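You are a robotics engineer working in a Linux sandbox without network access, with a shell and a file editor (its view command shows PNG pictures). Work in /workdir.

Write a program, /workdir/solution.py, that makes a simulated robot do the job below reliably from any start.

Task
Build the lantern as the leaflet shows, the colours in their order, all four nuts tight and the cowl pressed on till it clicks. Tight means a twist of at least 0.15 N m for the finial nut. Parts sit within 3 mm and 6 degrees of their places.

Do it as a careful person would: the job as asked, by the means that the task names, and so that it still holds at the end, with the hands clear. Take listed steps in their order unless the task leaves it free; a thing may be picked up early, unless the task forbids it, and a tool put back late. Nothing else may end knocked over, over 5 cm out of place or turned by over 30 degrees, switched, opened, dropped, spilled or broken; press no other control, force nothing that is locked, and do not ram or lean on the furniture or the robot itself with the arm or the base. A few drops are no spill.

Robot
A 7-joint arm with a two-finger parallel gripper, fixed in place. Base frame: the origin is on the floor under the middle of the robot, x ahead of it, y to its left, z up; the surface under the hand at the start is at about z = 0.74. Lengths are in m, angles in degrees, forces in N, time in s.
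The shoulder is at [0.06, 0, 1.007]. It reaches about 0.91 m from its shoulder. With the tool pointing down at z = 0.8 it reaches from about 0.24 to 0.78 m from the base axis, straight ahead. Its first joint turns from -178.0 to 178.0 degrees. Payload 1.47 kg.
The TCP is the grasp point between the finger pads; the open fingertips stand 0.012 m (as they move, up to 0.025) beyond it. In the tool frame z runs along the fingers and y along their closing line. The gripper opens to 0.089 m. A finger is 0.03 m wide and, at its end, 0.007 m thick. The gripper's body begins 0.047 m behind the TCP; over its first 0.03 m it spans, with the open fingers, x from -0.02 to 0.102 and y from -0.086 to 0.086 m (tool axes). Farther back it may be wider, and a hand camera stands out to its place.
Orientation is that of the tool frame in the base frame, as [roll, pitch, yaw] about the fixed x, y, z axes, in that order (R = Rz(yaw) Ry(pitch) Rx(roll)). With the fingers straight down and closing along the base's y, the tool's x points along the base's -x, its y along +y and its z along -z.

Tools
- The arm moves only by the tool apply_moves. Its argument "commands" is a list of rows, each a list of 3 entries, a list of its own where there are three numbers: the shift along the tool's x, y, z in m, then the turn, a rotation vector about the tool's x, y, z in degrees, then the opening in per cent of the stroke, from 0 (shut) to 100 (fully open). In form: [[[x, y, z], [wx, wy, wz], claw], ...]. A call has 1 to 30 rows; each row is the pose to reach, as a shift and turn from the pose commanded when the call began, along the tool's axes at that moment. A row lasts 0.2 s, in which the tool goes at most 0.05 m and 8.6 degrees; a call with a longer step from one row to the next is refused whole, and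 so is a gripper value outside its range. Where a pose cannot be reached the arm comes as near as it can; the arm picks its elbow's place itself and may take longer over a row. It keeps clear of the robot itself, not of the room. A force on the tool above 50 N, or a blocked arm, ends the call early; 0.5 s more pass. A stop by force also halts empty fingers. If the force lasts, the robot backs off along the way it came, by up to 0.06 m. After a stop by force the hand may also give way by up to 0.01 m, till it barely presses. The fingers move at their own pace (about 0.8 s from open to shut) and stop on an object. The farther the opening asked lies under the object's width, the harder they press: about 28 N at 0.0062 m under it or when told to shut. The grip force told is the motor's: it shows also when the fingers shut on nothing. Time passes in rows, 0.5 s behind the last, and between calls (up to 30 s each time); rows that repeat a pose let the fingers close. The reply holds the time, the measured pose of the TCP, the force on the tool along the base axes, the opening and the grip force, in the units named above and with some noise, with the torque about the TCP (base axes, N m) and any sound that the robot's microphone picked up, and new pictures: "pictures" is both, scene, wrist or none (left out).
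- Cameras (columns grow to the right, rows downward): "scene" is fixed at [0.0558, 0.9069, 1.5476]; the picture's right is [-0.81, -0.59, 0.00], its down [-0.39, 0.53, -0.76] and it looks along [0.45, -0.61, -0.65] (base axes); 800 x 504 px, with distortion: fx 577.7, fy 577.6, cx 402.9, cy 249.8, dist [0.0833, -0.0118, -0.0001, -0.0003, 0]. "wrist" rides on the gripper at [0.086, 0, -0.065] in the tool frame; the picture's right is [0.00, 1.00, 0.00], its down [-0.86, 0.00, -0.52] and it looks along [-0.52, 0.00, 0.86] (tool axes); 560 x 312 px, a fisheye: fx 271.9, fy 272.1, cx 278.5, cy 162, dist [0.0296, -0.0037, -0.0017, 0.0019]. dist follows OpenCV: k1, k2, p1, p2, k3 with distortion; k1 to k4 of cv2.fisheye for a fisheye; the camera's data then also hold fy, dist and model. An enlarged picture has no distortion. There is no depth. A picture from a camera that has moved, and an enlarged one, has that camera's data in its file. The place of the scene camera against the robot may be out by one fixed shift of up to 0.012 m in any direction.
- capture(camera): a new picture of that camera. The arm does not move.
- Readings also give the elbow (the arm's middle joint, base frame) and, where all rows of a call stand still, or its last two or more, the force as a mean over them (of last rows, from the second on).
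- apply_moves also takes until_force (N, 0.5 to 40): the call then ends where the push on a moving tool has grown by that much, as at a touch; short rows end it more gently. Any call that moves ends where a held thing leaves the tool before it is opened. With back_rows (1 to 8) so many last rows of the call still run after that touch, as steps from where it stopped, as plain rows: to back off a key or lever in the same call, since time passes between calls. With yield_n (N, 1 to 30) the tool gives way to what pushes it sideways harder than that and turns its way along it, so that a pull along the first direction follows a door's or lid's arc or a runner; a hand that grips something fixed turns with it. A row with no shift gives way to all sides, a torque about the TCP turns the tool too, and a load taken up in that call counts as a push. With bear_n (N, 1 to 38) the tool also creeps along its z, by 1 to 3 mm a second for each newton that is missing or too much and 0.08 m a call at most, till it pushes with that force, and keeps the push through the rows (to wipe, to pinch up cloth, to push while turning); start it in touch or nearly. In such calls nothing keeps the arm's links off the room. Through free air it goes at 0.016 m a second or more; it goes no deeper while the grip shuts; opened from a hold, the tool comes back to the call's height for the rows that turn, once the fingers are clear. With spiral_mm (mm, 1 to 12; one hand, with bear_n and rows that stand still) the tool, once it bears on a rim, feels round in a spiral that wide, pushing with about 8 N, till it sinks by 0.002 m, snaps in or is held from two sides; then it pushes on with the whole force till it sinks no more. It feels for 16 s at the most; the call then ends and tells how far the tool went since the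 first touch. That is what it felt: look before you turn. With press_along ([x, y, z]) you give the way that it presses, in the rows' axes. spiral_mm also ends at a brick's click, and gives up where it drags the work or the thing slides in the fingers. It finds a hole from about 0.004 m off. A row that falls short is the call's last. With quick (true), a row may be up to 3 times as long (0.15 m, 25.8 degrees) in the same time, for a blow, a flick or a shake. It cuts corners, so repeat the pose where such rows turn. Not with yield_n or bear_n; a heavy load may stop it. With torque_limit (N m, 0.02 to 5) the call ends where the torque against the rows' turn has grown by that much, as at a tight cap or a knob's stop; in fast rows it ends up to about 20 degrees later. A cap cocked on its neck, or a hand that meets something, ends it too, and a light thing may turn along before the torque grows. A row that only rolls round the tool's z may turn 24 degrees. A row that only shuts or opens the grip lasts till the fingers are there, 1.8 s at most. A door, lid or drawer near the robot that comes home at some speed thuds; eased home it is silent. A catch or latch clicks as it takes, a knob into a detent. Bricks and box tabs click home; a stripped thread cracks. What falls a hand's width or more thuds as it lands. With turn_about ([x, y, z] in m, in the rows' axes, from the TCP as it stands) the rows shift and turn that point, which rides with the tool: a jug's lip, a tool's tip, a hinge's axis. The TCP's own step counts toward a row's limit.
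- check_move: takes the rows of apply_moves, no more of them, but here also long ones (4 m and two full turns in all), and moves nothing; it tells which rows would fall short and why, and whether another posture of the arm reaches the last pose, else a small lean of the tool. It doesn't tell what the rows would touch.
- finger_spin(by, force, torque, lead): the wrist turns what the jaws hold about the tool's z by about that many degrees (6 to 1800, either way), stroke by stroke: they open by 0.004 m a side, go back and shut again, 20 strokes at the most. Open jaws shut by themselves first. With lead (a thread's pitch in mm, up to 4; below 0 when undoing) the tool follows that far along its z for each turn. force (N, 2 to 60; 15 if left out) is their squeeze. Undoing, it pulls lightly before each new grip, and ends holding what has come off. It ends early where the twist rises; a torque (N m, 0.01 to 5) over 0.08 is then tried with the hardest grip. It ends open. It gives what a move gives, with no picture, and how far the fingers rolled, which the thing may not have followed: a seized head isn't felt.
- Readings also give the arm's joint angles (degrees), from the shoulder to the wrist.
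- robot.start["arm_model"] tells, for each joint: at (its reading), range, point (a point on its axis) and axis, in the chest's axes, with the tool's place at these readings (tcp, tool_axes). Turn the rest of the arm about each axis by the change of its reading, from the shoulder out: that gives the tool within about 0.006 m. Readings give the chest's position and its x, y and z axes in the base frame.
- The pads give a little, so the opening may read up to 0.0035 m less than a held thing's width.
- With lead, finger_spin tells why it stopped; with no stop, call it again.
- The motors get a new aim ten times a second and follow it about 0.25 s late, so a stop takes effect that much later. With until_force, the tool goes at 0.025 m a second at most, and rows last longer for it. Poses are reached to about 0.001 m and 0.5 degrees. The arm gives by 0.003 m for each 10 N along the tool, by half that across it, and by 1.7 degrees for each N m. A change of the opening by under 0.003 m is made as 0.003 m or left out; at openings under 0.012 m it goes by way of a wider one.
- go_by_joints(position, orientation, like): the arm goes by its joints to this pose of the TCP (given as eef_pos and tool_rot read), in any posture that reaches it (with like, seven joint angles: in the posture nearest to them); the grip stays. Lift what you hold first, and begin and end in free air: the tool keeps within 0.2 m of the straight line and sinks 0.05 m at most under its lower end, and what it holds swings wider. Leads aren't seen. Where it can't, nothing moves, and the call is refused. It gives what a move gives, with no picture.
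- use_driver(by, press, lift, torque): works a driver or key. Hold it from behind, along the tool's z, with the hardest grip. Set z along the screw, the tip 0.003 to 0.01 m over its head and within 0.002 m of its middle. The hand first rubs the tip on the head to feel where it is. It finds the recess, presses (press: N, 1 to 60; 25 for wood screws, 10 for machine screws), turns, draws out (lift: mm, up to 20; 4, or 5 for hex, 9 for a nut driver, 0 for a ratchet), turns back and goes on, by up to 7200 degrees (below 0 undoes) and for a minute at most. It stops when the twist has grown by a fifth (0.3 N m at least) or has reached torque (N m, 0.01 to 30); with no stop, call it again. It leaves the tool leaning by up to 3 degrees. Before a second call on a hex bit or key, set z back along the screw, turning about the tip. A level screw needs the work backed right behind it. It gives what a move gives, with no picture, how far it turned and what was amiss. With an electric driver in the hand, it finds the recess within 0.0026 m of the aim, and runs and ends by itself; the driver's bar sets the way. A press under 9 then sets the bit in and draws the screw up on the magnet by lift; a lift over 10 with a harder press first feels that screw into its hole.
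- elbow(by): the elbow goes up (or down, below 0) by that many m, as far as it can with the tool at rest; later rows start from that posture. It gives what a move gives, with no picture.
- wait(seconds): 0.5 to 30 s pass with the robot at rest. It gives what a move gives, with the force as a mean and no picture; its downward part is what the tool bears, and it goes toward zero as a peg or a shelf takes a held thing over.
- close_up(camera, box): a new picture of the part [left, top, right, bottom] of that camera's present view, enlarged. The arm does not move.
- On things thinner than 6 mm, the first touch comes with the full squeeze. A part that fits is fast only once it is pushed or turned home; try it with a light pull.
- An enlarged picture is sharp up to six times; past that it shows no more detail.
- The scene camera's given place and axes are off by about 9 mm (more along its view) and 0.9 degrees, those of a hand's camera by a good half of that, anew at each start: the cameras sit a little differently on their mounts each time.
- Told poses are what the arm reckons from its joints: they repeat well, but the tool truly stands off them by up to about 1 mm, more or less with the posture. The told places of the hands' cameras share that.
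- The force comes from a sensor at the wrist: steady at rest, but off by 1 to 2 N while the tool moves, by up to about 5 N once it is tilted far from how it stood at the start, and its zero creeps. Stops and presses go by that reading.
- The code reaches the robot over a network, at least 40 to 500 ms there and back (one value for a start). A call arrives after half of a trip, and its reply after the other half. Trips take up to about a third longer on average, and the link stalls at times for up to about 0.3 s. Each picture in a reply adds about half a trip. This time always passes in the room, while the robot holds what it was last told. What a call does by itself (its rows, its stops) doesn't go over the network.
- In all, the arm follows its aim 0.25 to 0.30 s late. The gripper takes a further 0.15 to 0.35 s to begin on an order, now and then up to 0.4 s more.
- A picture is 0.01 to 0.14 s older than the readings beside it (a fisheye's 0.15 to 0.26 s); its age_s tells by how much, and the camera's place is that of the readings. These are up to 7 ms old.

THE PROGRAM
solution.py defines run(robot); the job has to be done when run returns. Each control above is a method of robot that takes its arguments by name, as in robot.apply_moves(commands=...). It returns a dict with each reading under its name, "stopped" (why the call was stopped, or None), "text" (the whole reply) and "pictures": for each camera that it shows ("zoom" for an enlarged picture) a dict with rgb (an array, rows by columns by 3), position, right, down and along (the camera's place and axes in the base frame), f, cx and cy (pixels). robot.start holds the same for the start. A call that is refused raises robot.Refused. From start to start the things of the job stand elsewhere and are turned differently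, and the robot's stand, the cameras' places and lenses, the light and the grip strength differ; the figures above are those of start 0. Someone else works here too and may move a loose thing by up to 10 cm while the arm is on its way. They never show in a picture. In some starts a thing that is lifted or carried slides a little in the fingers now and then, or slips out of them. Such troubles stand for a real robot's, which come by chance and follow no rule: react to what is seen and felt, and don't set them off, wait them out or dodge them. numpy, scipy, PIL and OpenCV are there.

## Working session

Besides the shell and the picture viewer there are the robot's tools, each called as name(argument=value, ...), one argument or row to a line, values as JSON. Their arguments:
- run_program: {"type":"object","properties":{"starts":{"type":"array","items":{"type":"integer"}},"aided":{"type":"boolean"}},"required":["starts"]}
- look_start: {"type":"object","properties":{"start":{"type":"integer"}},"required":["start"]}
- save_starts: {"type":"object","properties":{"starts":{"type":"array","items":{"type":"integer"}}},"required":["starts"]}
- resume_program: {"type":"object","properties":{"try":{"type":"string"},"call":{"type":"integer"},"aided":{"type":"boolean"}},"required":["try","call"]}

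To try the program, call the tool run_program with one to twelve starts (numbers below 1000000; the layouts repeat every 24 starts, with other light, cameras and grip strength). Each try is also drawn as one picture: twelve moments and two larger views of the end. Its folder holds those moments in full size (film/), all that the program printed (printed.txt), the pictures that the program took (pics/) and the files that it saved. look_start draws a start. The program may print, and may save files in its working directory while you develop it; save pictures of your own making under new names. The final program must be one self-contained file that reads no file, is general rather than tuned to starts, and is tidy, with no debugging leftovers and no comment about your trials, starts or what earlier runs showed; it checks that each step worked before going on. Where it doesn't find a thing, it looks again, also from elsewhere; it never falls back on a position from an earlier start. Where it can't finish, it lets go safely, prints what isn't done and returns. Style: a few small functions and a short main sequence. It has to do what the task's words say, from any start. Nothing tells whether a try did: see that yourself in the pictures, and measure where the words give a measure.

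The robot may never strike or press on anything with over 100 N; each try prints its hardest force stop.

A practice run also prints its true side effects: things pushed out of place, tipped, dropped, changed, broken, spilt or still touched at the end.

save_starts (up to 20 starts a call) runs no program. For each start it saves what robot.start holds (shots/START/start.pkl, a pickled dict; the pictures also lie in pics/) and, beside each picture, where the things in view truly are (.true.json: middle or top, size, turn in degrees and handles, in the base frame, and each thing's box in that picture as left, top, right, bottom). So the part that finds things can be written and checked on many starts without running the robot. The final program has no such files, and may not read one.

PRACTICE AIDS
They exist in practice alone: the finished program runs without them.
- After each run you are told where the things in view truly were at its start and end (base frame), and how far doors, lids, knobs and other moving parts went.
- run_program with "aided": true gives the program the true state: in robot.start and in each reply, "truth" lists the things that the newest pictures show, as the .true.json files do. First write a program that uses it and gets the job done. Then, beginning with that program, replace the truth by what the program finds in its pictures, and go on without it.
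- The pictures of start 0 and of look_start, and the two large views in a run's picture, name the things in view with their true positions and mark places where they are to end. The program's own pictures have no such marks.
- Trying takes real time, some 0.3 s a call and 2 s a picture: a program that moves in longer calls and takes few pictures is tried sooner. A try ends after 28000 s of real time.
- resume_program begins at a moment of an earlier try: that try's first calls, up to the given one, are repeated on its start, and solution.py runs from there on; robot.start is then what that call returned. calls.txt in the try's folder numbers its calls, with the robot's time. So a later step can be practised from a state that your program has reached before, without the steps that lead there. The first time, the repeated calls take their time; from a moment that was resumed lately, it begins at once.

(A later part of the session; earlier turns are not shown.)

```bash
cd /workdir && cat src/p8_* src/p9_*; cat dev/sum.py
```

```text
# ---------------------------------------------------------------- taking and fitting parts

def travel(hand, goal):
    """Go up, across and down to the goal; where the hand has to lie flat, with the elbow raised,
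    and where the robot's own stand is in the way, in another posture."""
    height = TABLE + 0.19 + (norm(hand.load.held[:3, 3]) if hand.load else 0.03)
    up, down = climb(hand.aim, height), climb(goal, height)[::-1] + [goal]
    across = [within_reach(frame) for frame in hand.path(up[-1], down[0], 0.1)]
    try:
        if to_polar(goal)[4] < 52:
            hand.glide(*up, *across, *down[1:])
        else:
            hand.glide(*up, *across)
            hand.call("elbow", by=0.3)
            hand.glide(*down)
    except OutOfReach:
        hand.change_posture(within_reach(at_height(goal, HIGH)))
        hand.glide(*down)


def look_at(hand, kind, frame, margin):
    corners = apply(frame, np.vstack([corners for _, _, corners in kind.shape]))
    return hand.look((corners[:, None] + block(margin, margin, -margin, margin / 2)).reshape(-1, 3))


def freedom(kind, frame):
    """How far a loose part's pose may be out, along and about the axes of its spot."""
    if kind.period and askew(frame):
        return np.array([9, 9, 8, 0, 8, 8] if kind is POST else [9, 9, 8, 8, 8, 20])
    turn = 45 if kind is POST else 20 if kind.period else 22 * (abs(frame[2, 2]) < 0.98)
    return np.array([9, 9, 1, 0, 0, turn])


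def recognise(views, kind, guess):
    """How strongly the pictures speak for a part near the guess, their least support, and its pose."""
    spread, spot, span = freedom(kind, guess), kind.spot(guess, TABLE), 30 if kind is ROOF else 14
    seen, support = locate(views[:1], kind.shape, guess, (span, span, 0, 0, 0, spread[5]), spread, spot)
    supports = [support] + [locate([view], kind.shape, seen, (0,) * 6, spread / 2, spot)[1] for view in views[1:]]
    if len(views) > 1:
        seen = locate(views, kind.shape, seen, (0,) * 6, spread, spot)[0]
    weight = sum(share * len(edge_points(view, kind.shape, seen)[0]) ** 0.5 for view, share in zip(views, supports))
    log("    lean %.0f heading %.0f weight %.1f" % (lean(seen), heading(seen), weight), np.round(supports, 2), level=2)  #dbg
    return weight, max(supports), seen if askew(guess) else at_height(seen, guess[2, 3])


def inspect(hand, bench, kind, frame):
    """Look at a loose part from above, and also from the side if it may have fallen over.
    Returns its pose and the first picture."""
    spot = kind.spot(frame, bench.top)
    bearing, distance = to_polar(spot)[:2]
    top = spot[:3, 3] if fallen(frame) else apply(frame, np.array([[0, 0, kind.band[0] * MM]]))[0]
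    stations, guesses, views = [(bearing, np.clip((distance - 0.35) * 150, 0, 30))], [frame], []
    if kind in PANES:
        stations = [(bearing + wrap(heading(frame) + 90 - bearing, 180), 45 * (distance > 0.6))]
    elif kind in bench.upset:
        guesses += [like @ kind.resting(angle) for angle in kind.leans
                    for like in likenesses(spot, (kind.period or 45) if angle % 180 else 360)]
    if len(guesses) > 1 or askew(frame):
        stations.append((bearing + np.copysign(80, wrap(bearing - to_polar(bench.base)[0])), -8))
    for yaw, tilt in stations:
        with suppress(OutOfReach):
            travel(hand, within_reach(viewpoint(top, max(0.22, 1.05 - top[2]), yaw, tilt)))
        views.append(look_at(hand, kind, frame, 20 + 10 * (len(stations) > 1)))
    _, support, seen = max((recognise(views, kind, guess) for guess in guesses), key=lambda fit: fit[0])
    note(hand, "inspect", views[0], kind, seen, support)  #dbg
    if support < (0.45 if fallen(seen) else 0.25):
        bench.doubts.append(spot[:3, 3])
        raise Setback(f"the {kind.name} is not where it was seen")
    return seen, views[0]


def take(hand, bench, kind, frame, seat):
    """Grip a loose part and lift it free."""
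    hand.straighten()
    frame, first_view = inspect(hand, bench, kind, frame)
    price, yaw, tilt, frame = best_grasp(kind, frame, seat, bench.obstacles())
    log("  grasp price %.1f roll %.0f tilt %.0f lean %.0f" % (price, wrap(yaw - to_polar(frame)[0]), tilt, lean(frame)))  #dbg
    if price >= HOPELESS:
        bench.doubts.append(kind.spot(frame, bench.top)[:3, 3])
        raise Setback(f"the hand cannot get at the {kind.name}")
    yaw -= heading(frame)
    hand.opening = (kind.width + 14) * MM
    travel(hand, grasp(kind, frame, heading(frame) + yaw, tilt) @ pose((0, 0, -0.025 - kind.slack)))
    view, spot = look_at(hand, kind, frame, 10), kind.spot(frame, bench.top)
    spread = np.minimum(freedom(kind, frame), (2, 2, 0.7, 0, 2, 2))
    seen, support = locate([view], kind.shape, frame, (0, 4, 0, 0, 0, 3) if kind in PANES else (0,) * 6, spread, spot)
    note(hand, "near", view, kind, seen, support)  #dbg
    if support < 0.22:
        raise Setback(f"the {kind.name} has been moved")
    frame = at_height(locate([first_view, view], kind.shape, seen, (0,) * 6, spread, spot)[0], frame[2, 3])
    if not hand.feel(grasp(kind, frame, heading(frame) + yaw, tilt), 7):
        raise Setback(f"the fingers met something at the {kind.name}")
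    hand.set_opening(0, pause=2)
    log("  closed", hand.width, hand.reply["finger_force"], hand.reply["wrist_force"], level=2)  #dbg
    if abs(hand.width / MM - kind.width + 0.5) > 2:
        raise Setback(f"the {kind.name} was not gripped")
    held = centred(inv(hand.pose) @ frame)
    hand.load = Load(kind, held if kind is ROOF else squared(held), frame)
    hand.glide(raised(hand.aim, kind.lift * MM), step=0.012)


def centred(held):
    """The pose of a gripped part once the pads have pushed it to their middle."""
    return pose((0, -held[1, 3], 0)) @ held


def squared(held):
    """The pose of a gripped part once the pads have laid it flat against themselves."""
    turn = Rotation.align_vectors([[0, np.sign(held[1, 1]), 0]], [held[:3, 1]])[0]
    return centred(pose(turn=turn.as_rotvec(degrees=True)) @ held)


def check_grip(hand):
    if hand.width < hand.load.kind.width * MM / 2:
        raise Setback(f"the {hand.load.kind.name} has slipped out")


def check_slide(hand):
    """See how far the part has slid down in the fingers, and allow for it."""
    load = hand.load
    kind, guess = load.kind, hand.pose @ load.held
    view, pivot = look_at(hand, kind, guess, 15), pose(hand.pose[:3, 3], (0, 0, heading(hand.pose)))
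    shape = [(style, ANY, corners) for style, _, corners in kind.shape]
    turn = 8 * (kind is ROOF)
    frame, support = locate([view], shape, raised(guess, -kind.slack / 2), (0, 0, kind.slack / MM / 2 + 3, 0, 0, turn),
                            (0.7, 0.3, 5, 0.3, 0.7, turn), pivot)
    note(hand, "hold", view, kind, frame, support)  #dbg
    log("    held change", (six(inv(guess) @ frame) * ([1000] * 3 + [1] * 3)).round(1), hand.width)  #dbg
    if support > 0.22:
        load.held = inv(hand.pose) @ (frame if kind is ROOF else at_height(guess, frame[2, 3]))


def bring_over(hand, frame, entry):
    """Carry the load to just above where it will first touch."""
    load = hand.load
    travel(hand, raised(frame, entry + load.kind.slack + 0.003) @ inv(load.held))
    check_grip(hand)


def load_above(hand, frame):
    return (hand.pose @ hand.load.held)[2, 3] - frame[2, 3]


def lower(hand, frame, force):
    """Lower the load till it bears; returns how far it stays above the frame."""
    hand.feel(raised(hand.aim, -load_above(hand, frame) - hand.load.kind.slack - 0.008), force)
    log("  down", force, (six(inv(frame) @ hand.pose @ hand.load.held) * ([1000] * 3 + [1] * 3)).round(1), hand.reply["wrist_force"], hand.reply["torque"], hand.reply.get("heard") or "")  #dbg
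    check_grip(hand)
    return load_above(hand, frame)


def let_go(hand, kind):
    hand.load = None
    hand.set_opening((kind.width + 12) * MM)
    hand.glide(hand.aim @ pose((0, 0, -0.015 - kind.slack)), step=0.015)


def set_down(hand, bench, frame):
    """Put the load down, but keep the hand off the table."""
    kind = hand.load.kind
    tool = above_table(raised(frame, -0.005) @ inv(hand.load.held), kind.width * MM, bench.top)
    travel(hand, raised(tool, kind.lift * MM + kind.slack + 0.008))
    check_grip(hand)
    hand.feel(tool, 4)
    log("  set down", (six(inv(frame) @ hand.pose @ hand.load.held) * ([1000] * 3 + [1] * 3)).round(1), hand.reply["wrist_force"], hand.reply["joint angles"])  #dbg
    let_go(hand, kind)


def catch_thread(hand):
    """Turn the held nut while bearing on it; tells whether it then withstands a light pull."""
    turns = [hand.aim @ pose(turn=(0, 0, max(0, 15 * k))) for k in range(-5, 7)]
    hand.call("apply_moves", commands=hand.rows(turns), bear_n=5)
    height = hand.pose[2, 3]
    hand.call("apply_moves", commands=hand.rows([raised(hand.aim, k * MM) for k in (2, 4, 6, 6)]), until_force=9)
    log("  pull %.1f" % ((hand.pose[2, 3] - height) / MM), hand.reply["wrist_force"], hand.reply["stopped"])  #dbg
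    return hand.pose[2, 3] - height < 0.0015


def insert(hand, bench, seat):
    """Lower the load into its seat, trying a little to each side where it catches."""
    kind = hand.load.kind
    price, seat = best_seating(kind, seat, hand.load.held, bench.obstacles())
    log("  seat price %.1f" % price, to_polar(seat @ inv(hand.load.held)).round(2))  #dbg
    bring_over(hand, seat, kind.travel * MM)
    allowed, height = kind.slack if kind in PANES else (kind.proud + 2) * MM, hand.aim[2, 3]
    for offset in np.vstack([np.zeros((2, 3)), ring(0.9, 0, count=4), ring(1.8, 0, count=6)]):
        hand.glide(at_height(pose(offset) @ seat @ inv(hand.load.held), height))
        sunk = lower(hand, seat, 6) < allowed or lower(hand, seat, 12) < allowed
        if sunk and (kind is not NUT or catch_thread(hand)):
            return seat
        hand.glide(at_height(hand.aim, height), step=0.012)
        if kind not in PANES:
            check_slide(hand)
    raise Setback(f"the {kind.name} does not go into its seat")


def press(hand, kind, seat, force):
    """Press on a part's top with the fingertips; returns how far it stands above its seat."""
    top = raised(seat, kind.outline[:, 2].max() + finger_reach(kind.gap * MM) + MM)[:3, 3]
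    tool = tool_pose(top, heading(hand.aim) + 180)
    hand.glide(at_height(hand.aim, max(hand.aim[2, 3], top[2] + kind.slack + 0.01)))
    hand.set_opening(kind.gap * MM)
    hand.glide(at_height(tool, hand.aim[2, 3]))
    over = hand.aim
    if not hand.feel(raised(tool, -0.005 - force * 0.0004), force, step=0.003):
        log("  stop at %.1f" % ((hand.pose[2, 3] - top[2]) / MM), hand.reply["wrist_force"], hand.reply.get("heard") or "")  #dbg
        hand.call("apply_moves", commands=hand.rows([hand.aim] * 6), bear_n=4)
    above = hand.pose[2, 3] - top[2]
    log("  pressed %.1f" % (above / MM), hand.reply["wrist_force"], "snap" * ("snap" in hand.heard))  #dbg
    hand.call("apply_moves", commands=hand.rows(hand.path(hand.aim, over, 0.02) + [over] * 2))
    return above


def screw_down(hand, seat):
    """Spin the held nut down its rod till it is tight; returns how far it has turned."""
    hand.load, turned = None, 90
    for by in (360, 900, 720, 540, 540, 540):
        reply = hand.call("finger_spin", by=by, force=15, torque=0.18, lead=1.0)
        log("  spin", reply.get("fingers rolled"), reply.get("strokes"), reply["stopped"], reply.get("heard") or "", "t %.0f" % reply["t"])  #dbg
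        hand.opening, turned = hand.width, turned + reply["fingers rolled"]
        if "twist" in (reply["stopped"] or ""):
            break
        if hand.width < NUT.width * MM / 2:
            raise Setback("the nut has fallen off its rod")
        if reply["stopped"]:
            raise DeadEnd("the nut could not be turned: " + reply["stopped"])
        hand.glide(grasp(NUT, raised(seat, max(NUT.proud - turned / 360, 0.5) * MM), heading(hand.aim) + 180, 0))
    else:
        raise DeadEnd("the nut does not tighten")
    reply = hand.call("finger_spin", by=40, force=60, torque=0.24)
    log("  spin", reply.get("fingers rolled"), reply.get("strokes"), reply["stopped"], reply.get("heard") or "", "t %.0f" % reply["t"])  #dbg
    return turned


# ---------------------------------------------------------------- the job

def fetch(hand, bench, kind, seat):
    """Take a loose part in a grip that can seat it; on the way it may be righted and taken anew."""
    frame = bench.pop(kind)
    for _ in range(5):
        take(hand, bench, kind, frame, seat)
        load, obstacles = hand.load, bench.obstacles()
        crooked = askew(load.origin) or kind is NUT and abs(to_polar(hand.pose)[4]) > 2
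        if kind in PANES or not crooked and best_seating(kind, seat, load.held, obstacles)[0] < 60:
            return
        price, frame = best_parking(load, bench.free_spots(), obstacles)
        log("  park %.1f lean %.0f" % (price, lean(frame)), to_polar(frame @ inv(load.held)).round(2))  #dbg
        frame = frame if price < HOPELESS else load.origin
        set_down(hand, bench, frame)
    raise Setback(f"the {kind.name} could not be taken in a fitting grip")


def press_home(hand, kind, seat):
    """Press on a part that was let go, and make sure that it is home; the cowl has to click."""
    for force in (32, 38) if kind is COWL else (10, 20):
        above = press(hand, kind, seat, force)
        if above < -0.004:
            raise Setback(f"the {kind.name} is not at its seat")
        if above < 0.0025 and (kind is not COWL or "snap" in hand.heard):
            return
    raise DeadEnd(f"the {kind.name} did not go home")


def fit(hand, bench, kind, seat):
    """Take a loose part and put it home."""
    fetch(hand, bench, kind, seat)
    hand.heard = ""
    seat = insert(hand, bench, seat)
    if kind is NUT:
        home = screw_down(hand, seat) > 360 * (NUT.proud - 1)
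    else:
        home = abs(load_above(hand, seat)) < 0.002 and kind is not COWL
    let_go(hand, kind)
    if not home:
        press_home(hand, kind, seat)
    bench.fitted.append((kind, seat))


def free_hand(hand, bench):
    """Put back what is held, and open the fingers."""
    load = hand.load
    if load and hand.width > load.kind.width * MM / 2:
        hand.head_for(*climb(hand.aim, TABLE + 0.25))
        hand.straighten()
        set_down(hand, bench, load.origin)
    hand.load = None
    hand.set_opening(max(hand.opening, hand.width + 0.012))


def do_step(hand, bench, kind, seat):
    """Fit one part; after a setback, look over the table anew and try again."""
    log(kind.name.upper())  #dbg
    for attempt in range(10):
        try:
            if attempt or bench.base is None:
                free_hand(hand, bench)
                bench.survey()
                if attempt: log_truth(hand, kind)  #dbg
            return fit(hand, bench, kind, bench.base @ seat)
        except (Setback, hand.robot.Refused) as trouble:
            print(f"Setback with the {kind.name}: {trouble}")
            bench.upset.add(kind)
            log("SETBACK", trouble, hand.width, hand.reply.get("heard"), "t %.0f" % hand.reply["t"], (hand.pose[:3, 3] * 1000).round(), hand.load and ((hand.pose @ hand.load.held - hand.load.origin)[:3, 3] * 1000).round())  #dbg
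    raise DeadEnd(f"the {kind.name} could not be fitted")


def run(robot):
    robot = Spy(robot)  #dbg
    hand = Hand(robot)
    bench = Bench(hand)
    try:
        for kind, seat in STEPS:
            do_step(hand, bench, kind, seat)
        print("The lantern is built.")
    except Exception as trouble:
        log("GAVE UP"); log(traceback.format_exc())  #dbg
        print(f"Stopped: {trouble}. Not fitted:", ", ".join(kind.name for kind, _ in STEPS[len(bench.fitted):]))
        with suppress(Setback, robot.Refused):
            free_hand(hand, bench)
    with suppress(Setback, robot.Refused):
        hand.head_for(*climb(hand.aim, HIGH))
    dump()  #dbg
import sys,glob,re
for d in sorted(glob.glob('/workdir/runs/%s_*'%sys.argv[1]),key=lambda d:int(d.split('start')[1])):
    if len(sys.argv)>2 and d.split('start')[1] not in sys.argv[2].split(','): continue
    print('=====',d.split('/')[-1]); cur=''; out=[]; spins=[]; press=[]; tb=False
    for l in open(d+'/log1.txt').read().splitlines():
        if re.match(r'^[A-Z ]+$',l) and l!='GAVE UP': cur=l.lower(); continue
        if l.startswith('Traceback'): tb=True
        if tb: out.append(l[:160]); continue
        l=re.sub(r' +',' ',l).replace('; the commanded pose is now the measured one','')
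        if l.startswith(' spin'): spins.append(l.split()[1].replace('.0','')+('!' if 'rose' in l else '' if 'None' in l else '?'+l))
        elif l.startswith(' pressed'): press.append(cur[0]+l.split()[1]+('*' if 'snap' in l else ''))
        elif l.startswith(' down'):
            z=float(l.split('[')[1].split()[2]); 
            if z>{'nut':7.6,'cowl':3.2}.get(cur,2) : out.append(cur+':'+l.split('] [')[0][:40])
        elif l.startswith(' held change'):
            z=float(l.split('[')[1].split()[2])
            if abs(z)>1.5 and cur!='candle': out.append(cur+': held %.1f (%s)'%(z,sup))
        elif ' sup ' in l:
            sup=l.split(' sup ')[1].split()[0]
            if float(sup)<0.4 and not l.startswith(' hold'): out.append(cur+':'+l[:110])
        elif l.startswith(('SETBACK','GAVE',' TRUTH [(',' NOTE')): out.append(cur+': '+l[:260])
    print('\n'.join(out)); print('spins',' '.join(spins),'| press',' '.join(press))
```

run_program(
  starts=[21,59,71,72,73,74,75,76,77,78],
  aided=true,
)

```text
start 21: the program ran to its end; ended at 1577 s after 390 calls; force stops 0; side effects: none; picture: runs/046_start21/film.png
truly, at the start (base frame, m): candle socket middle [0.203, 0.702, 0.75], turned -82.0 degrees; votive candle middle [0.462, 0.433, 0.767], turned -70.0 degrees; corner post middle [0.427, 0.55, 0.818], turned 6.0 degrees; blue pane middle [0.014, 0.595, 0.802], turned -9.0 degrees; corner post middle [0.487, 0.555, 0.818], turned 6.0 degrees; yellow pane middle [-0.001, 0.496, 0.802], turned -9.0 degrees; corner post middle [0.547, 0.561, 0.818], turned 6.0 degrees; red pane middle [0.022, 0.644, 0.802], turned -9.0 degrees; corner post middle [0.606, 0.567, 0.818], turned 6.0 degrees; green pane middle [0.006, 0.546, 0.802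], turned -9.0 degrees; lantern roof middle [-0.215, 0.51, 0.766], turned 58.0 degrees; finial nut middle [0.481, 0.692, 0.749], turned -66.0 degrees; finial nut middle [0.391, 0.383, 0.749], turned -99.0 degrees; finial nut middle [0.317, 0.421, 0.749], turned 98.0 degrees; finial nut middle [0.534, 0.345, 0.749], turned -31.0 degrees; chimney cowl middle [0.239, 0.361, 0.753], turned -29.0 degrees
truly, at the end (base frame, m): blue pane middle [0.201, 0.451, 0.809], turned -180.0 degrees; corner post middle [0.248, 0.548, 0.807], turned 90.0 degrees; yellow pane middle [0.248, 0.501, 0.809], turned -90.0 degrees; corner post middle [0.152, 0.451, 0.807], turned 90.0 degrees; corner post middle [0.248, 0.451, 0.807], turned 0.0 degrees; lantern roof middle [0.2, 0.5, 0.885], turned 0.0 degrees; finial nut middle [0.248, 0.452, 0.875], turned -67.0 degrees; finial nut middle [0.248, 0.548, 0.875], turned -90.0 degrees; finial nut middle [0.152, 0.548, 0.875], turned 93.0 degrees; finial nut middle [0.152, 0.452, 0.875], turned -7.0 degrees; chimney cowl middle [0.2, 0.5, 0.915], turned 92.0 degrees; lantern base middle [0.2, 0.5, 0.807], turned 0.0 degrees; slotted block middle [0.01, 0.57, 0.756], turned -9.0 degrees
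Setback with the nut: the nut was not gripped
Setback with the nut: the arm was stopped: stopped in row 5: the held thing left the tool; the commanded pose is now the measured one
The lantern is built.

start 59: the program ran to its end; ended at 1435 s after 335 calls; force stops 0; side effects: none; picture: runs/046_start59/film.png
truly, at the start (base frame, m): candle socket middle [0.447, 0.051, 0.75], turned 7.0 degrees; votive candle middle [0.44, 0.113, 0.767], turned 11.0 degrees; corner post middle [0.701, 0.067, 0.818], turned -102.0 degrees; blue pane middle [0.578, 0.401, 0.802], turned -88.0 degrees; corner post middle [0.688, 0.008, 0.818], turned -102.0 degrees; yellow pane middle [0.478, 0.398, 0.802], turned -88.0 degrees; corner post middle [0.676, -0.051, 0.818], turned -102.0 degrees; red pane middle [0.628, 0.403, 0.802], turned -88.0 degrees; corner post middle [0.664, -0.11, 0.818], turned -102.0 degrees; green pane middle [0.528, 0.4, 0.802], turned -88.0 degrees; lantern roof middle [0.583, 0.588, 0.766], turned 52.0 degrees; finial nut middle [0.403, -0.023, 0.749], turned -101.0 degrees; finial nut middle [0.419, -0.192, 0.749], turned -124.0 degrees; finial nut middle [0.57, 0.092, 0.749], turned -67.0 degrees; finial nut middle [0.661, 0.175, 0.749], turned -134.0 degrees; chimney cowl middle [0.637, -0.209, 0.753], turned -13.0 degrees
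truly, at the end (base frame, m): corner post middle [0.502, 0.202, 0.807], turned -92.0 degrees; blue pane middle [0.503, 0.251, 0.809], turned -90.0 degrees; corner post middle [0.502, 0.298, 0.807], turned -180.0 degrees; yellow pane middle [0.55, 0.202, 0.809], turned -180.0 degrees; corner post middle [0.598, 0.201, 0.807], turned 180.0 degrees; lantern roof middle [0.551, 0.25, 0.885], turned 90.0 degrees; finial nut middle [0.598, 0.298, 0.875], turned -77.0 degrees; finial nut middle [0.598, 0.202, 0.875], turned -116.0 degrees; finial nut middle [0.502, 0.298, 0.875], turned -103.0 degrees; finial nut middle [0.502, 0.202, 0.875], turned -96.0 degrees; chimney cowl middle [0.551, 0.25, 0.915], turned 32.0 degrees; lantern base middle [0.55, 0.25, 0.807], turned -90.0 degrees; slotted block middle [0.553, 0.401, 0.756], turned -88.0 degrees; leaflet middle [0.838, 0.42, 0.873], turned -83.0 degrees
Setback with the roof: the roof has been moved
The lantern is built.

start 71: the program ran to its end; ended at 1560 s after 408 calls; force stops 0; side effects: none; picture: runs/046_start71/film.png
truly, at the start (base frame, m): candle socket middle [0.376, 0.048, 0.75], turned 151.0 degrees; votive candle middle [0.389, -0.059, 0.767], turned -72.0 degrees; corner post middle [0.686, 0.062, 0.818], turned -92.0 degrees; blue pane middle [0.645, 0.316, 0.802], turned -85.0 degrees; corner post middle [0.684, 0.002, 0.818], turned -92.0 degrees; yellow pane middle [0.546, 0.306, 0.802], turned -85.0 degrees; corner post middle [0.681, -0.058, 0.818], turned -92.0 degrees; red pane middle [0.695, 0.32, 0.802], turned -85.0 degrees; corner post middle [0.679, -0.118, 0.818], turned -92.0 degrees; green pane middle [0.595, 0.311, 0.802], turned -85.0 degrees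; lantern roof middle [0.453, 0.518, 0.766], turned -28.0 degrees; finial nut middle [0.425, 0.131, 0.749], turned 53.0 degrees; finial nut middle [0.363, 0.141, 0.749], turned 93.0 degrees; finial nut middle [0.6, -0.287, 0.749], turned 91.0 degrees; finial nut middle [0.559, 0.02, 0.749], turned 75.0 degrees; chimney cowl middle [0.536, -0.108, 0.753], turned 164.0 degrees
truly, at the end (base frame, m): corner post middle [0.502, 0.102, 0.807], turned -90.0 degrees; blue pane middle [0.503, 0.15, 0.809], turned -90.0 degrees; corner post middle [0.598, 0.198, 0.807], turned 1.0 degrees; corner post middle [0.502, 0.198, 0.807], turned -90.0 degrees; green pane middle [0.551, 0.198, 0.809], turned -180.0 degrees; lantern roof middle [0.551, 0.15, 0.885], turned -90.0 degrees; finial nut middle [0.598, 0.198, 0.875], turned -111.0 degrees; finial nut middle [0.502, 0.198, 0.875], turned 44.0 degrees; finial nut middle [0.502, 0.102, 0.875], turned 114.0 degrees; finial nut middle [0.598, 0.102, 0.875], turned 159.0 degrees; chimney cowl middle [0.551, 0.15, 0.915], turned -166.0 degrees; lantern base middle [0.55, 0.15, 0.807], turned -90.0 degrees; slotted block middle [0.62, 0.313, 0.756], turned -85.0 degrees; post block middle [0.682, -0.028, 0.77], turned -92.0 degrees
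Setback with the roof: the arm was stopped: stopped in row 4: the held thing left the tool; the commanded pose is now the measured one
Setback with the nut: the nut is not where it was seen
Setback with the nut: the arm does not get there
The lantern is built.

start 72: the program ran to its end; ended at 1428 s after 315 calls; force stops 0; side effects: none; picture: runs/046_start72/film.png
truly, at the start (base frame, m): candle socket middle [0.415, 0.31, 0.75], turned -162.0 degrees; votive candle middle [0.429, -0.065, 0.767], turned 36.0 degrees; corner post middle [0.768, 0.061, 0.818], turned -87.0 degrees; blue pane middle [0.599, 0.33, 0.802], turned -81.0 degrees; corner post middle [0.771, 0.001, 0.818], turned -87.0 degrees; yellow pane middle [0.5, 0.315, 0.802], turned -81.0 degrees; corner post middle [0.773, -0.058, 0.818], turned -87.0 degrees; red pane middle [0.648, 0.338, 0.802], turned -81.0 degrees; corner post middle [0.776, -0.118, 0.818], turned -87.0 degrees; green pane middle [0.549, 0.323, 0.802], turned -81.0 degrees; lantern roof middle [0.577, 0.546, 0.766], turned -149.0 degrees; finial nut middle [0.364, 0.156, 0.749], turned 130.0 degrees; finial nut middle [0.372, -0.181, 0.749], turned -75.0 degrees; finial nut middle [0.586, -0.024, 0.749], turned 74.0 degrees; finial nut middle [0.512, -0.026, 0.749], turned -81.0 degrees; chimney cowl middle [0.421, 0.126, 0.753], turned -85.0 degrees
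truly, at the end (base frame, m): blue pane middle [0.503, 0.149, 0.809], turned -90.0 degrees; corner post middle [0.598, 0.198, 0.807], turned -90.0 degrees; corner post middle [0.502, 0.198, 0.807], turned -89.0 degrees; corner post middle [0.502, 0.102, 0.807], turned -91.0 degrees; green pane middle [0.551, 0.198, 0.809], turned -180.0 degrees; lantern roof middle [0.55, 0.15, 0.885], turned -180.0 degrees; finial nut middle [0.598, 0.198, 0.875], turned 96.0 degrees; finial nut middle [0.598, 0.102, 0.875], turned -51.0 degrees; finial nut middle [0.502, 0.102, 0.875], turned 51.0 degrees; finial nut middle [0.502, 0.198, 0.875], turned -85.0 degrees; chimney cowl middle [0.55, 0.15, 0.915], turned 148.0 degrees; lantern base middle [0.55, 0.15, 0.807], turned -90.0 degrees; slotted block middle [0.574, 0.327, 0.756], turned -81.0 degrees; post block middle [0.772, -0.029, 0.77], turned -87.0 degrees
Setback with the candle: the candle has been moved
The lantern is built.

start 73: the program ran to its end; ended at 1545 s after 351 calls; force stops 0; side effects: none; picture: runs/046_start73/film.png
truly, at the start (base frame, m): candle socket middle [0.683, 0.108, 0.75], turned -48.0 degrees; votive candle middle [0.549, -0.141, 0.767], turned 152.0 degrees; corner post middle [0.59, 0.142, 0.818], turned -91.0 degrees; blue pane middle [0.449, 0.522, 0.802], turned -87.0 degrees; corner post middle [0.588, 0.082, 0.818], turned -91.0 degrees; yellow pane middle [0.349, 0.517, 0.802], turned -87.0 degrees; corner post middle [0.587, 0.022, 0.818], turned -91.0 degrees; red pane middle [0.499, 0.524, 0.802], turned -87.0 degrees; corner post middle [0.585, -0.037, 0.818], turned -91.0 degrees; green pane middle [0.399, 0.519, 0.802], turned -87.0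 degrees; lantern roof middle [0.499, 0.71, 0.766], turned 23.0 degrees; finial nut middle [0.618, 0.429, 0.749], turned 148.0 degrees; finial nut middle [0.65, 0.343, 0.749], turned -148.0 degrees; finial nut middle [0.633, 0.277, 0.749], turned 5.0 degrees; finial nut middle [0.737, -0.083, 0.749], turned -60.0 degrees; chimney cowl middle [0.379, 0.22, 0.753], turned -79.0 degrees
truly, at the end (base frame, m): corner post middle [0.452, 0.252, 0.807], turned -91.0 degrees; blue pane middle [0.453, 0.301, 0.809], turned -90.0 degrees; corner post middle [0.452, 0.348, 0.807], turned -180.0 degrees; corner post middle [0.548, 0.348, 0.807], turned 0.0 degrees; green pane middle [0.501, 0.349, 0.809], turned -180.0 degrees; lantern roof middle [0.5, 0.301, 0.885], turned -90.0 degrees; finial nut middle [0.452, 0.252, 0.875], turned 110.0 degrees; finial nut middle [0.452, 0.348, 0.875], turned 164.0 degrees; finial nut middle [0.548, 0.348, 0.875], turned -15.0 degrees; finial nut middle [0.548, 0.252, 0.875], turned -74.0 degrees; chimney cowl middle [0.5, 0.301, 0.915], turned 145.0 degrees; lantern base middle [0.5, 0.3, 0.807], turned -90.0 degrees; slotted block middle [0.424, 0.521, 0.756], turned -87.0 degrees; post block middle [0.587, 0.053, 0.77], turned -91.0 degrees; leaflet middle [0.813, 0.451, 0.873], turned -87.0 degrees
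Setback with the roof: the arm was stopped: stopped in row 4: the held thing left the tool; the commanded pose is now the measured one
The lantern is built.

start 74: the program ran to its end; ended at 1394 s after 283 calls; force stops 0; side effects: none; picture: runs/046_start74/film.png
truly, at the start (base frame, m): candle socket middle [0.391, 0.267, 0.75], turned -25.0 degrees; votive candle middle [0.39, 0.134, 0.767], turned -166.0 degrees; corner post middle [0.605, 0.066, 0.818], turned -85.0 degrees; blue pane middle [0.517, 0.409, 0.802], turned -77.0 degrees; corner post middle [0.61, 0.006, 0.818], turned -85.0 degrees; yellow pane middle [0.42, 0.387, 0.802], turned -77.0 degrees; corner post middle [0.616, -0.054, 0.818], turned -85.0 degrees; red pane middle [0.566, 0.421, 0.802], turned -77.0 degrees; corner post middle [0.621, -0.113, 0.818], turned -85.0 degrees; green pane middle [0.468, 0.398, 0.802], turned -77.0 degrees; lantern roof middle [0.699, 0.567, 0.766], turned -89.0 degrees; finial nut middle [0.724, 0.179, 0.749], turned 128.0 degrees; finial nut middle [0.446, 0.058, 0.749], turned 126.0 degrees; finial nut middle [0.621, -0.188, 0.749], turned -45.0 degrees; finial nut middle [0.492, -0.165, 0.749], turned -68.0 degrees; chimney cowl middle [0.479, -0.081, 0.753], turned -18.0 degrees
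truly, at the end (base frame, m): corner post middle [0.598, 0.248, 0.807], turned -180.0 degrees; blue pane middle [0.501, 0.2, 0.809], turned -90.0 degrees; corner post middle [0.502, 0.248, 0.807], turned 0.0 degrees; corner post middle [0.501, 0.152, 0.807], turned -90.0 degrees; green pane middle [0.549, 0.248, 0.809], turned -180.0 degrees; lantern roof middle [0.549, 0.2, 0.885], turned -180.0 degrees; finial nut middle [0.502, 0.152, 0.875], turned 104.0 degrees; finial nut middle [0.598, 0.248, 0.875], turned 120.0 degrees; finial nut middle [0.502, 0.248, 0.875], turned 23.0 degrees; finial nut middle [0.598, 0.152, 0.875], turned -60.0 degrees; chimney cowl middle [0.549, 0.2, 0.915], turned 12.0 degrees; lantern base middle [0.55, 0.2, 0.807], turned -90.0 degrees; slotted block middle [0.492, 0.403, 0.756], turned -77.0 degrees; post block middle [0.612, -0.024, 0.77], turned -85.0 degrees
The lantern is built.

start 75: the program ran to its end; ended at 1326 s after 285 calls; force stops 0; side effects: none; picture: runs/046_start75/film.png
truly, at the start (base frame, m): candle socket middle [0.677, 0.093, 0.75], turned -19.0 degrees; votive candle middle [0.444, -0.318, 0.767], turned 32.0 degrees; corner post middle [0.627, -0.01, 0.818], turned -96.0 degrees; blue pane middle [0.437, 0.35, 0.802], turned -73.0 degrees; corner post middle [0.621, -0.07, 0.818], turned -96.0 degrees; yellow pane middle [0.342, 0.321, 0.802], turned -73.0 degrees; corner post middle [0.616, -0.129, 0.818], turned -96.0 degrees; red pane middle [0.485, 0.365, 0.802], turned -73.0 degrees; corner post middle [0.61, -0.189, 0.818], turned -96.0 degrees; green pane middle [0.389, 0.335, 0.802], turned -73.0 degrees; lantern roof middle [0.589, 0.582, 0.766], turned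 153.0 degrees; finial nut middle [0.328, 0.062, 0.749], turned -107.0 degrees; finial nut middle [0.47, -0.008, 0.749], turned 160.0 degrees; finial nut middle [0.487, -0.2, 0.749], turned 70.0 degrees; finial nut middle [0.385, -0.057, 0.749], turned 159.0 degrees; chimney cowl middle [0.431, -0.157, 0.753], turned -93.0 degrees
truly, at the end (base frame, m): blue pane middle [0.453, 0.15, 0.809], turned -90.0 degrees; corner post middle [0.549, 0.198, 0.807], turned 0.0 degrees; corner post middle [0.452, 0.198, 0.807], turned 1.0 degrees; corner post middle [0.452, 0.102, 0.807], turned -90.0 degrees; green pane middle [0.501, 0.198, 0.809], turned -180.0 degrees; lantern roof middle [0.5, 0.15, 0.885], turned 90.0 degrees; finial nut middle [0.548, 0.198, 0.875], turned -97.0 degrees; finial nut middle [0.452, 0.198, 0.875], turned 141.0 degrees; finial nut middle [0.452, 0.102, 0.875], turned 94.0 degrees; finial nut middle [0.548, 0.102, 0.875], turned 153.0 degrees; chimney cowl middle [0.5, 0.15, 0.915], turned -47.0 degrees; lantern base middle [0.5, 0.15, 0.807], turned -90.0 degrees; slotted block middle [0.413, 0.343, 0.756], turned -73.0 degrees; post block middle [0.618, -0.099, 0.77], turned -96.0 degrees
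The lantern is built.

start 76: the program ran to its end; ended at 1389 s after 298 calls; force stops 0; side effects: none; picture: runs/046_start76/film.png
truly, at the start (base frame, m): candle socket middle [0.753, 0.094, 0.75], turned 48.0 degrees; votive candle middle [0.463, -0.243, 0.767], turned 117.0 degrees; corner post middle [0.667, -0.117, 0.818], turned -68.0 degrees; blue pane middle [0.54, 0.279, 0.802], turned -104.0 degrees; corner post middle [0.69, -0.173, 0.818], turned -68.0 degrees; yellow pane middle [0.443, 0.303, 0.802], turned -104.0 degrees; corner post middle [0.712, -0.228, 0.818], turned -68.0 degrees; red pane middle [0.589, 0.267, 0.802], turned -104.0 degrees; corner post middle [0.734, -0.284, 0.818], turned -68.0 degrees; green pane middle [0.492, 0.291, 0.802], turned -104.0 degrees; lantern roof middle [0.629, 0.464, 0.766], turned -99.0 degrees; finial nut middle [0.543, -0.057, 0.749], turned 39.0 degrees; finial nut middle [0.61, -0.037, 0.749], turned -129.0 degrees; finial nut middle [0.51, -0.372, 0.749], turned 122.0 degrees; finial nut middle [0.445, -0.018, 0.749], turned 61.0 degrees; chimney cowl middle [0.536, -0.304, 0.753], turned -122.0 degrees
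truly, at the end (base frame, m): corner post middle [0.648, 0.148, 0.807], turned 0.0 degrees; blue pane middle [0.552, 0.1, 0.809], turned -90.0 degrees; corner post middle [0.552, 0.148, 0.807], turned 0.0 degrees; corner post middle [0.552, 0.052, 0.807], turned -90.0 degrees; green pane middle [0.6, 0.148, 0.809], turned -180.0 degrees; lantern roof middle [0.6, 0.1, 0.885], turned -90.0 degrees; finial nut middle [0.648, 0.052, 0.875], turned 19.0 degrees; finial nut middle [0.552, 0.148, 0.875], turned -59.0 degrees; finial nut middle [0.552, 0.052, 0.875], turned 144.0 degrees; finial nut middle [0.648, 0.148, 0.875], turned 56.0 degrees; chimney cowl middle [0.6, 0.1, 0.915], turned -77.0 degrees; lantern base middle [0.6, 0.1, 0.807], turned -90.0 degrees; slotted block middle [0.516, 0.285, 0.756], turned -104.0 degrees
The lantern is built.

start 77: the program ran to its end; ended at 1481 s after 374 calls; force stops 0; side effects: none; picture: runs/046_start77/film.png
truly, at the start (base frame, m): candle socket middle [0.445, 0.18, 0.75], turned 28.0 degrees; votive candle middle [0.685, -0.123, 0.767], turned -3.0 degrees; corner post middle [0.648, 0.135, 0.818], turned -83.0 degrees; blue pane middle [0.553, 0.474, 0.802], turned -80.0 degrees; corner post middle [0.655, 0.075, 0.818], turned -83.0 degrees; yellow pane middle [0.455, 0.456, 0.802], turned -80.0 degrees; corner post middle [0.662, 0.016, 0.818], turned -83.0 degrees; red pane middle [0.603, 0.482, 0.802], turned -80.0 degrees; corner post middle [0.669, -0.044, 0.818], turned -83.0 degrees; green pane middle [0.504, 0.465, 0.802], turned -80.0 degrees; lantern roof middle [0.47, 0.695, 0.766], turned 136.0 degrees; finial nut middle [0.368, 0.293, 0.749], turned 112.0 degrees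; finial nut middle [0.369, -0.15, 0.749], turned 53.0 degrees; finial nut middle [0.569, 0.136, 0.749], turned -132.0 degrees; finial nut middle [0.432, 0.266, 0.749], turned -135.0 degrees; chimney cowl middle [0.558, 0.043, 0.753], turned -145.0 degrees
truly, at the end (base frame, m): corner post middle [0.502, 0.349, 0.807], turned -90.0 degrees; blue pane middle [0.502, 0.301, 0.809], turned -90.0 degrees; corner post middle [0.598, 0.348, 0.807], turned 0.0 degrees; corner post middle [0.502, 0.252, 0.807], turned -90.0 degrees; green pane middle [0.55, 0.348, 0.809], turned 180.0 degrees; lantern roof middle [0.551, 0.301, 0.885], turned 90.0 degrees; finial nut middle [0.598, 0.252, 0.875], turned 46.0 degrees; finial nut middle [0.598, 0.348, 0.875], turned 84.0 degrees; finial nut middle [0.502, 0.252, 0.875], turned -139.0 degrees; finial nut middle [0.502, 0.348, 0.875], turned 39.0 degrees; chimney cowl middle [0.551, 0.301, 0.915], turned -112.0 degrees; lantern base middle [0.55, 0.3, 0.807], turned -90.0 degrees; slotted block middle [0.529, 0.469, 0.756], turned -80.0 degrees; leaflet middle [0.838, 0.474, 0.873], turned -109.0 degrees; post block middle [0.658, 0.045, 0.77], turned -84.0 degrees
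Setback with the red pane: the arm was stopped: stopped in row 5: the held thing left the tool; the commanded pose is now the measured one
Setback with the nut: the arm was stopped: stopped in row 2: the held thing left the tool; the commanded pose is now the measured one
The lantern is built.

start 78: the program ran to its end; ended at 1565 s after 376 calls; force stops 0; side effects: none; picture: runs/046_start78/film.png
truly, at the start (base frame, m): candle socket middle [0.425, -0.143, 0.75], turned 89.0 degrees; votive candle middle [0.338, 0.088, 0.767], turned 63.0 degrees; corner post middle [0.588, -0.039, 0.818], turned -98.0 degrees; blue pane middle [0.49, 0.289, 0.802], turned -101.0 degrees; corner post middle [0.579, -0.099, 0.818], turned -98.0 degrees; yellow pane middle [0.392, 0.309, 0.802], turned -101.0 degrees; corner post middle [0.571, -0.158, 0.818], turned -98.0 degrees; red pane middle [0.539, 0.279, 0.802], turned -101.0 degrees; corner post middle [0.562, -0.217, 0.818], turned -98.0 degrees; green pane middle [0.441, 0.299, 0.802], turned -101.0 degrees; lantern roof middle [0.488, 0.477, 0.766], turned -69.0 degrees; finial nut middle [0.382, 0.186, 0.749], turned 70.0 degrees; finial nut middle [0.389, 0.018, 0.749], turned -5.0 degrees; finial nut middle [0.727, 0.115, 0.749], turned 124.0 degrees; finial nut middle [0.362, -0.201, 0.749], turned -17.0 degrees; chimney cowl middle [0.375, -0.041, 0.753], turned 36.0 degrees
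truly, at the end (base frame, m): blue pane middle [0.452, 0.1, 0.809], turned -90.0 degrees; corner post middle [0.548, 0.148, 0.807], turned 0.0 degrees; corner post middle [0.452, 0.148, 0.807], turned 1.0 degrees; corner post middle [0.452, 0.052, 0.807], turned -92.0 degrees; green pane middle [0.5, 0.148, 0.809], turned 180.0 degrees; lantern roof middle [0.5, 0.1, 0.885], turned -90.0 degrees; finial nut middle [0.452, 0.148, 0.875], turned 73.0 degrees; finial nut middle [0.548, 0.148, 0.875], turned -6.0 degrees; finial nut middle [0.452, 0.052, 0.875], turned 102.0 degrees; finial nut middle [0.548, 0.052, 0.875], turned 8.0 degrees; chimney cowl middle [0.5, 0.1, 0.915], turned 52.0 degrees; lantern base middle [0.5, 0.1, 0.807], turned -90.0 degrees; slotted block middle [0.466, 0.294, 0.756], turned -101.0 degrees; post block middle [0.575, -0.128, 0.77], turned -98.0 degrees
Setback with the nut: the arm was stopped: stopped in row 6: the held thing left the tool; the commanded pose is now the measured one
Setback with the cowl: the cowl is not where it was seen
The lantern is built.
```

```bash
cd /workdir && python dev/sum.py 046 | grep -v NOTE | cut -c1-220; ls runs/046_start77
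```

```text
===== 046_start21
post: down 6 [ 0.3 -0. 2.6 -0.2 -0. -0.2
post: down 12 [ 0.6 -0. 2.6 -0.2 0.1 -0.2
post: held -3.8 (0.63)
post: inspect #27 [107] [607.7 566.1 764.9] sup 0.37 t 250 err [ 1.7 -0.9 -0.6] tilt 0/0 dyaw 0.1
blue pane: down 6 [ 0.3 1. 27.2 0. -0.2 0.1
nut: SETBACK the nut was not gripped 0.0 None t 506 [320. 420. 770.] None
nut:  TRUTH [('finial nut', [0.481, 0.692, 0.749], 0), ('finial nut', [0.391, 0.383, 0.749], 0), ('finial nut', [0.319, 0.364, 0.749], 0), ('finial nut', [0.534, 0.345, 0.749], 0)]
nut: SETBACK the arm was stopped: stopped in row 5: the held thing left the tool 0.0 None t 1235 [481. 689. 880.] [ 0. -0. 110.]
nut:  TRUTH [('finial nut', [0.543, 0.636, 0.749], 0), ('finial nut', [0.248, 0.548, 0.875], 0), ('finial nut', [0.152, 0.548, 0.875], 0), ('finial nut', [0.152, 0.452, 0.875], 0)]
spins 360 900 720 85! 1! 360 900 720 108! 1! 360 900 720 87! 1! 360 900 720 109! 1! | press b0.5 c-1.2*
===== 046_start59
yellow pane: near #33 [143] [478.7 396.3 752.5] sup 0.36 t 335 err [ 0.7 -1.7 0.5] tilt 0/0 dyaw 0.2
blue pane: down 6 [ 1.3 -0.3 96.9 -0.1 -0.1 0.2
blue pane: down 12 [ 1.4 -1.1 96.7 -0.3 0.1 0.2
blue pane: down 6 [ 1.5 -0.5 96.8 -0.1 -0.3 0.3
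blue pane: down 12 [ 1.5 -0.7 96.3 -0.3 -0. -0.1
blue pane: down 6 [ 1.4 -0.9 96.7 -0.2 -0.2 -0.1
blue pane: down 12 [ 1.6 -1.6 96.4 -0.3 -0. 0.2
roof: near #37 [181] [585.4 585.9 740.4] sup 0.01 t 429 err [ -7.6 -65.1 0.4] tilt 0/0 dyaw -3.7
roof: SETBACK the roof has been moved 0.0459 None t 429 [578. 570. 841.] None
roof:  TRUTH [('lantern roof', [0.593, 0.651, 0.766], 0)]
spins 360 900 720 93! 1! 360 900 720 83! 10! 360 900 720 108! 1! 360 900 720 84! 1! | press c-1.0*
===== 046_start71
socket: down 6 [-0. 0.3 5.3 0.2 0.3 0.3
socket: down 12 [0.5 0.5 5. 0.2 0.2 0.3
socket: held -8.5 (0.64)
red pane: down 6 [-0.7 0. 3.9 0.1 0.3 -0.2
roof: SETBACK the arm was stopped: stopped in row 4: the held thing left the tool 0.0 None t 434 [453. 519. 888.] [-0. 0. 92.]
roof:  TRUTH [('lantern roof', [0.455, 0.52, 0.766], 0)]
roof: down 6 [ 0.7 0.1 5.7 -0. -0.1 0.1
roof: down 12 [ 1. 0.1 5.7 -0. -0.1 0.1
roof: held -5.6 (0.73)
nut: inspect #59 [296] [567.5 54.5 740.3] sup 0.00 t 1015 err [ -30.5 -47.5 -125.2] tilt 0/0
nut: SETBACK the nut is not where it was seen 0.0376 None t 1015 [514. 48. 956.] None
nut:  TRUTH [('finial nut', [0.598, 0.198, 0.875], 0), ('finial nut', [0.363, 0.141, 0.749], 0), ('finial nut', [0.6, -0.287, 0.749], 0), ('finial nut', [0.598, 0.102, 0.875], 0)]
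nut: SETBACK the arm does not get there 0.0384 None t 1058 [323. 144. 960.] None
nut:  TRUTH [('finial nut', [0.598, 0.198, 0.875], 0), ('finial nut', [0.363, 0.141, 0.749], 0), ('finial nut', [0.6, -0.287, 0.749], 0), ('finial nut', [0.598, 0.102, 0.875], 0)]
spins 360 900 720 85! 1! 360 900 720 113! 1! 360 900 720 93! 1! 360 900 720 113! 1! | press r0.4 c-1.2*
===== 046_start72
candle: near #19 [50] [429.2 -65.6 739.9] sup 0.00 t 98 err [-21.8 -76.6 -0.1] tilt 0/0
candle: SETBACK the candle has been moved 0.0509 None t 98 [429. -66. 832.] None
candle:  TRUTH [('votive candle', [0.451, 0.011, 0.767], 0)]
blue pane: down 6 [-0.3 -0.7 7.9 0.1 0. 0.1
cowl: down 6 [ 0.5 0.4 7.9 -0.1 -0.1 0.1
spins 360 900 720 85! 1! 360 900 720 86! 1! 360 900 720 102! 1! 360 900 720 102! 1! | press b0.3 c-1.2*
===== 046_start73
post: down 6 [ 0.6 0.2 121.2 -0.2 -0.1 0.2
post: down 12 [-0.2 -0.3 2.7 -0.1 -0.1 0.2
post: held -3.6 (0.54)
post: down 6 [ 0.2 -0.1 2.8 0. 0.1 -0. 
post: down 12 [ 0.8 -0.1 2.7 0. 0.1 -0. 
post: held -3.6 (0.64)
red pane: down 6 [ 0.3 -0.3 5.6 0.2 0.1 0.1
roof: SETBACK the arm was stopped: stopped in row 4: the held thing left the tool 0.0 None t 505 [501. 711. 888.] [-1. -1. 87.]
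roof:  TRUTH [('lantern roof', [0.502, 0.709, 0.766], 0)]
spins 360 900 720 109! 1! 360 900 720 120! 1! 360 900 720 94! 11! 360 900 720 88! 1! | press r1.7 c0.1*
===== 046_start74
spins 360 900 720 85! 1! 360 900 720 108! 1! 360 900 720 102! 40 360 900 720 86! 1! | press c-1.0*
===== 046_start75
nut: down 6 [ 1.3 -0.3 9.4 0. -0.2 -0.2
spins 360 900 720 94! 1! 360 900 720 77! 40 360 900 720 103! 1! 360 900 720 109! 1! | press c-1.5*
===== 046_start76
post: down 6 [ 0.4 -0.2 119.2 -0.3 0.1 0.2
spins 360 900 720 93! 1! 360 900 720 85! 1! 360 900 720 77! 1! 360 900 720 87! 1! | press c-1.3*
===== 046_start77
red pane: SETBACK the arm was stopped: stopped in row 5: the held thing left the tool 0.0 None t 311 [603. 484. 895.] [ 0. 0. 45.]
red pane:  TRUTH [('red pane', [0.602, 0.486, 0.802], 0)]
nut: SETBACK the arm was stopped: stopped in row 2: the held thing left the tool 0.0 None t 506 [ 369. -149. 815.] [-1. 1. 48.]
nut:  TRUTH [('finial nut', [0.368, 0.293, 0.749], 0), ('finial nut', [0.37, -0.149, 0.749], 0), ('finial nut', [0.569, 0.136, 0.749], 0), ('finial nut', [0.432, 0.266, 0.749], 0)]
cowl: down 6 [ 1.4 0.2 7.1 -0. -0.3 -0. 
cowl: down 12 [ 1.5 0.2 7.1 -0. -0.4 -0. 
cowl: held -5.5 (0.62)
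spins 360 900 720 85! 1! 360 900 720 103! 2! 360 900 720 109! 1! 360 900 720 113! 1! | press c-1.3*
===== 046_start78
socket: down 6 [-0.3 0.1 3.3 -0.1 0.1 -0.1
socket: down 12 [ 0.1 -0.1 3.3 -0.1 0. -0.1
socket: held -3.4 (0.60)
candle: down 6 [-0.2 0. 4.2 0. -0.1 0.2
candle: down 12 [ 0.8 0.3 4.4 0.1 -0.2 0.2
nut: down 6 [0.4 0. 7.9 0. 0.1 0.2
nut: SETBACK the arm was stopped: stopped in row 6: the held thing left the tool 0.0 None t 1005 [ 445. -344. 898.] [ -0. 0. 130.]
nut:  TRUTH [('finial nut', [0.517, -0.289, 0.749], 0), ('finial nut', [0.548, 0.148, 0.875], 0), ('finial nut', [0.727, 0.115, 0.749], 0), ('finial nut', [0.548, 0.052, 0.875], 0)]
cowl: inspect #64 [338] [433.4 181.1 740.4] sup 0.06 t 1490 err [ 58.4 222.1 0.9] tilt 0/0
cowl: SETBACK the cowl is not where it was seen 0.0376 None t 1490 [425. 194. 963.] None
cowl:  TRUTH [('chimney cowl', [0.375, -0.041, 0.753], 0)]
spins 360 900 720 101! 1! 360 900 720 84! 1! 360 900 720 86! 1! 360 900 720 84! 1! | press c0.5 c-1.2*
calls.txt
film
film.png
log1.txt
log2.txt
pics
printed.txt
solution.py
views.pkl
```

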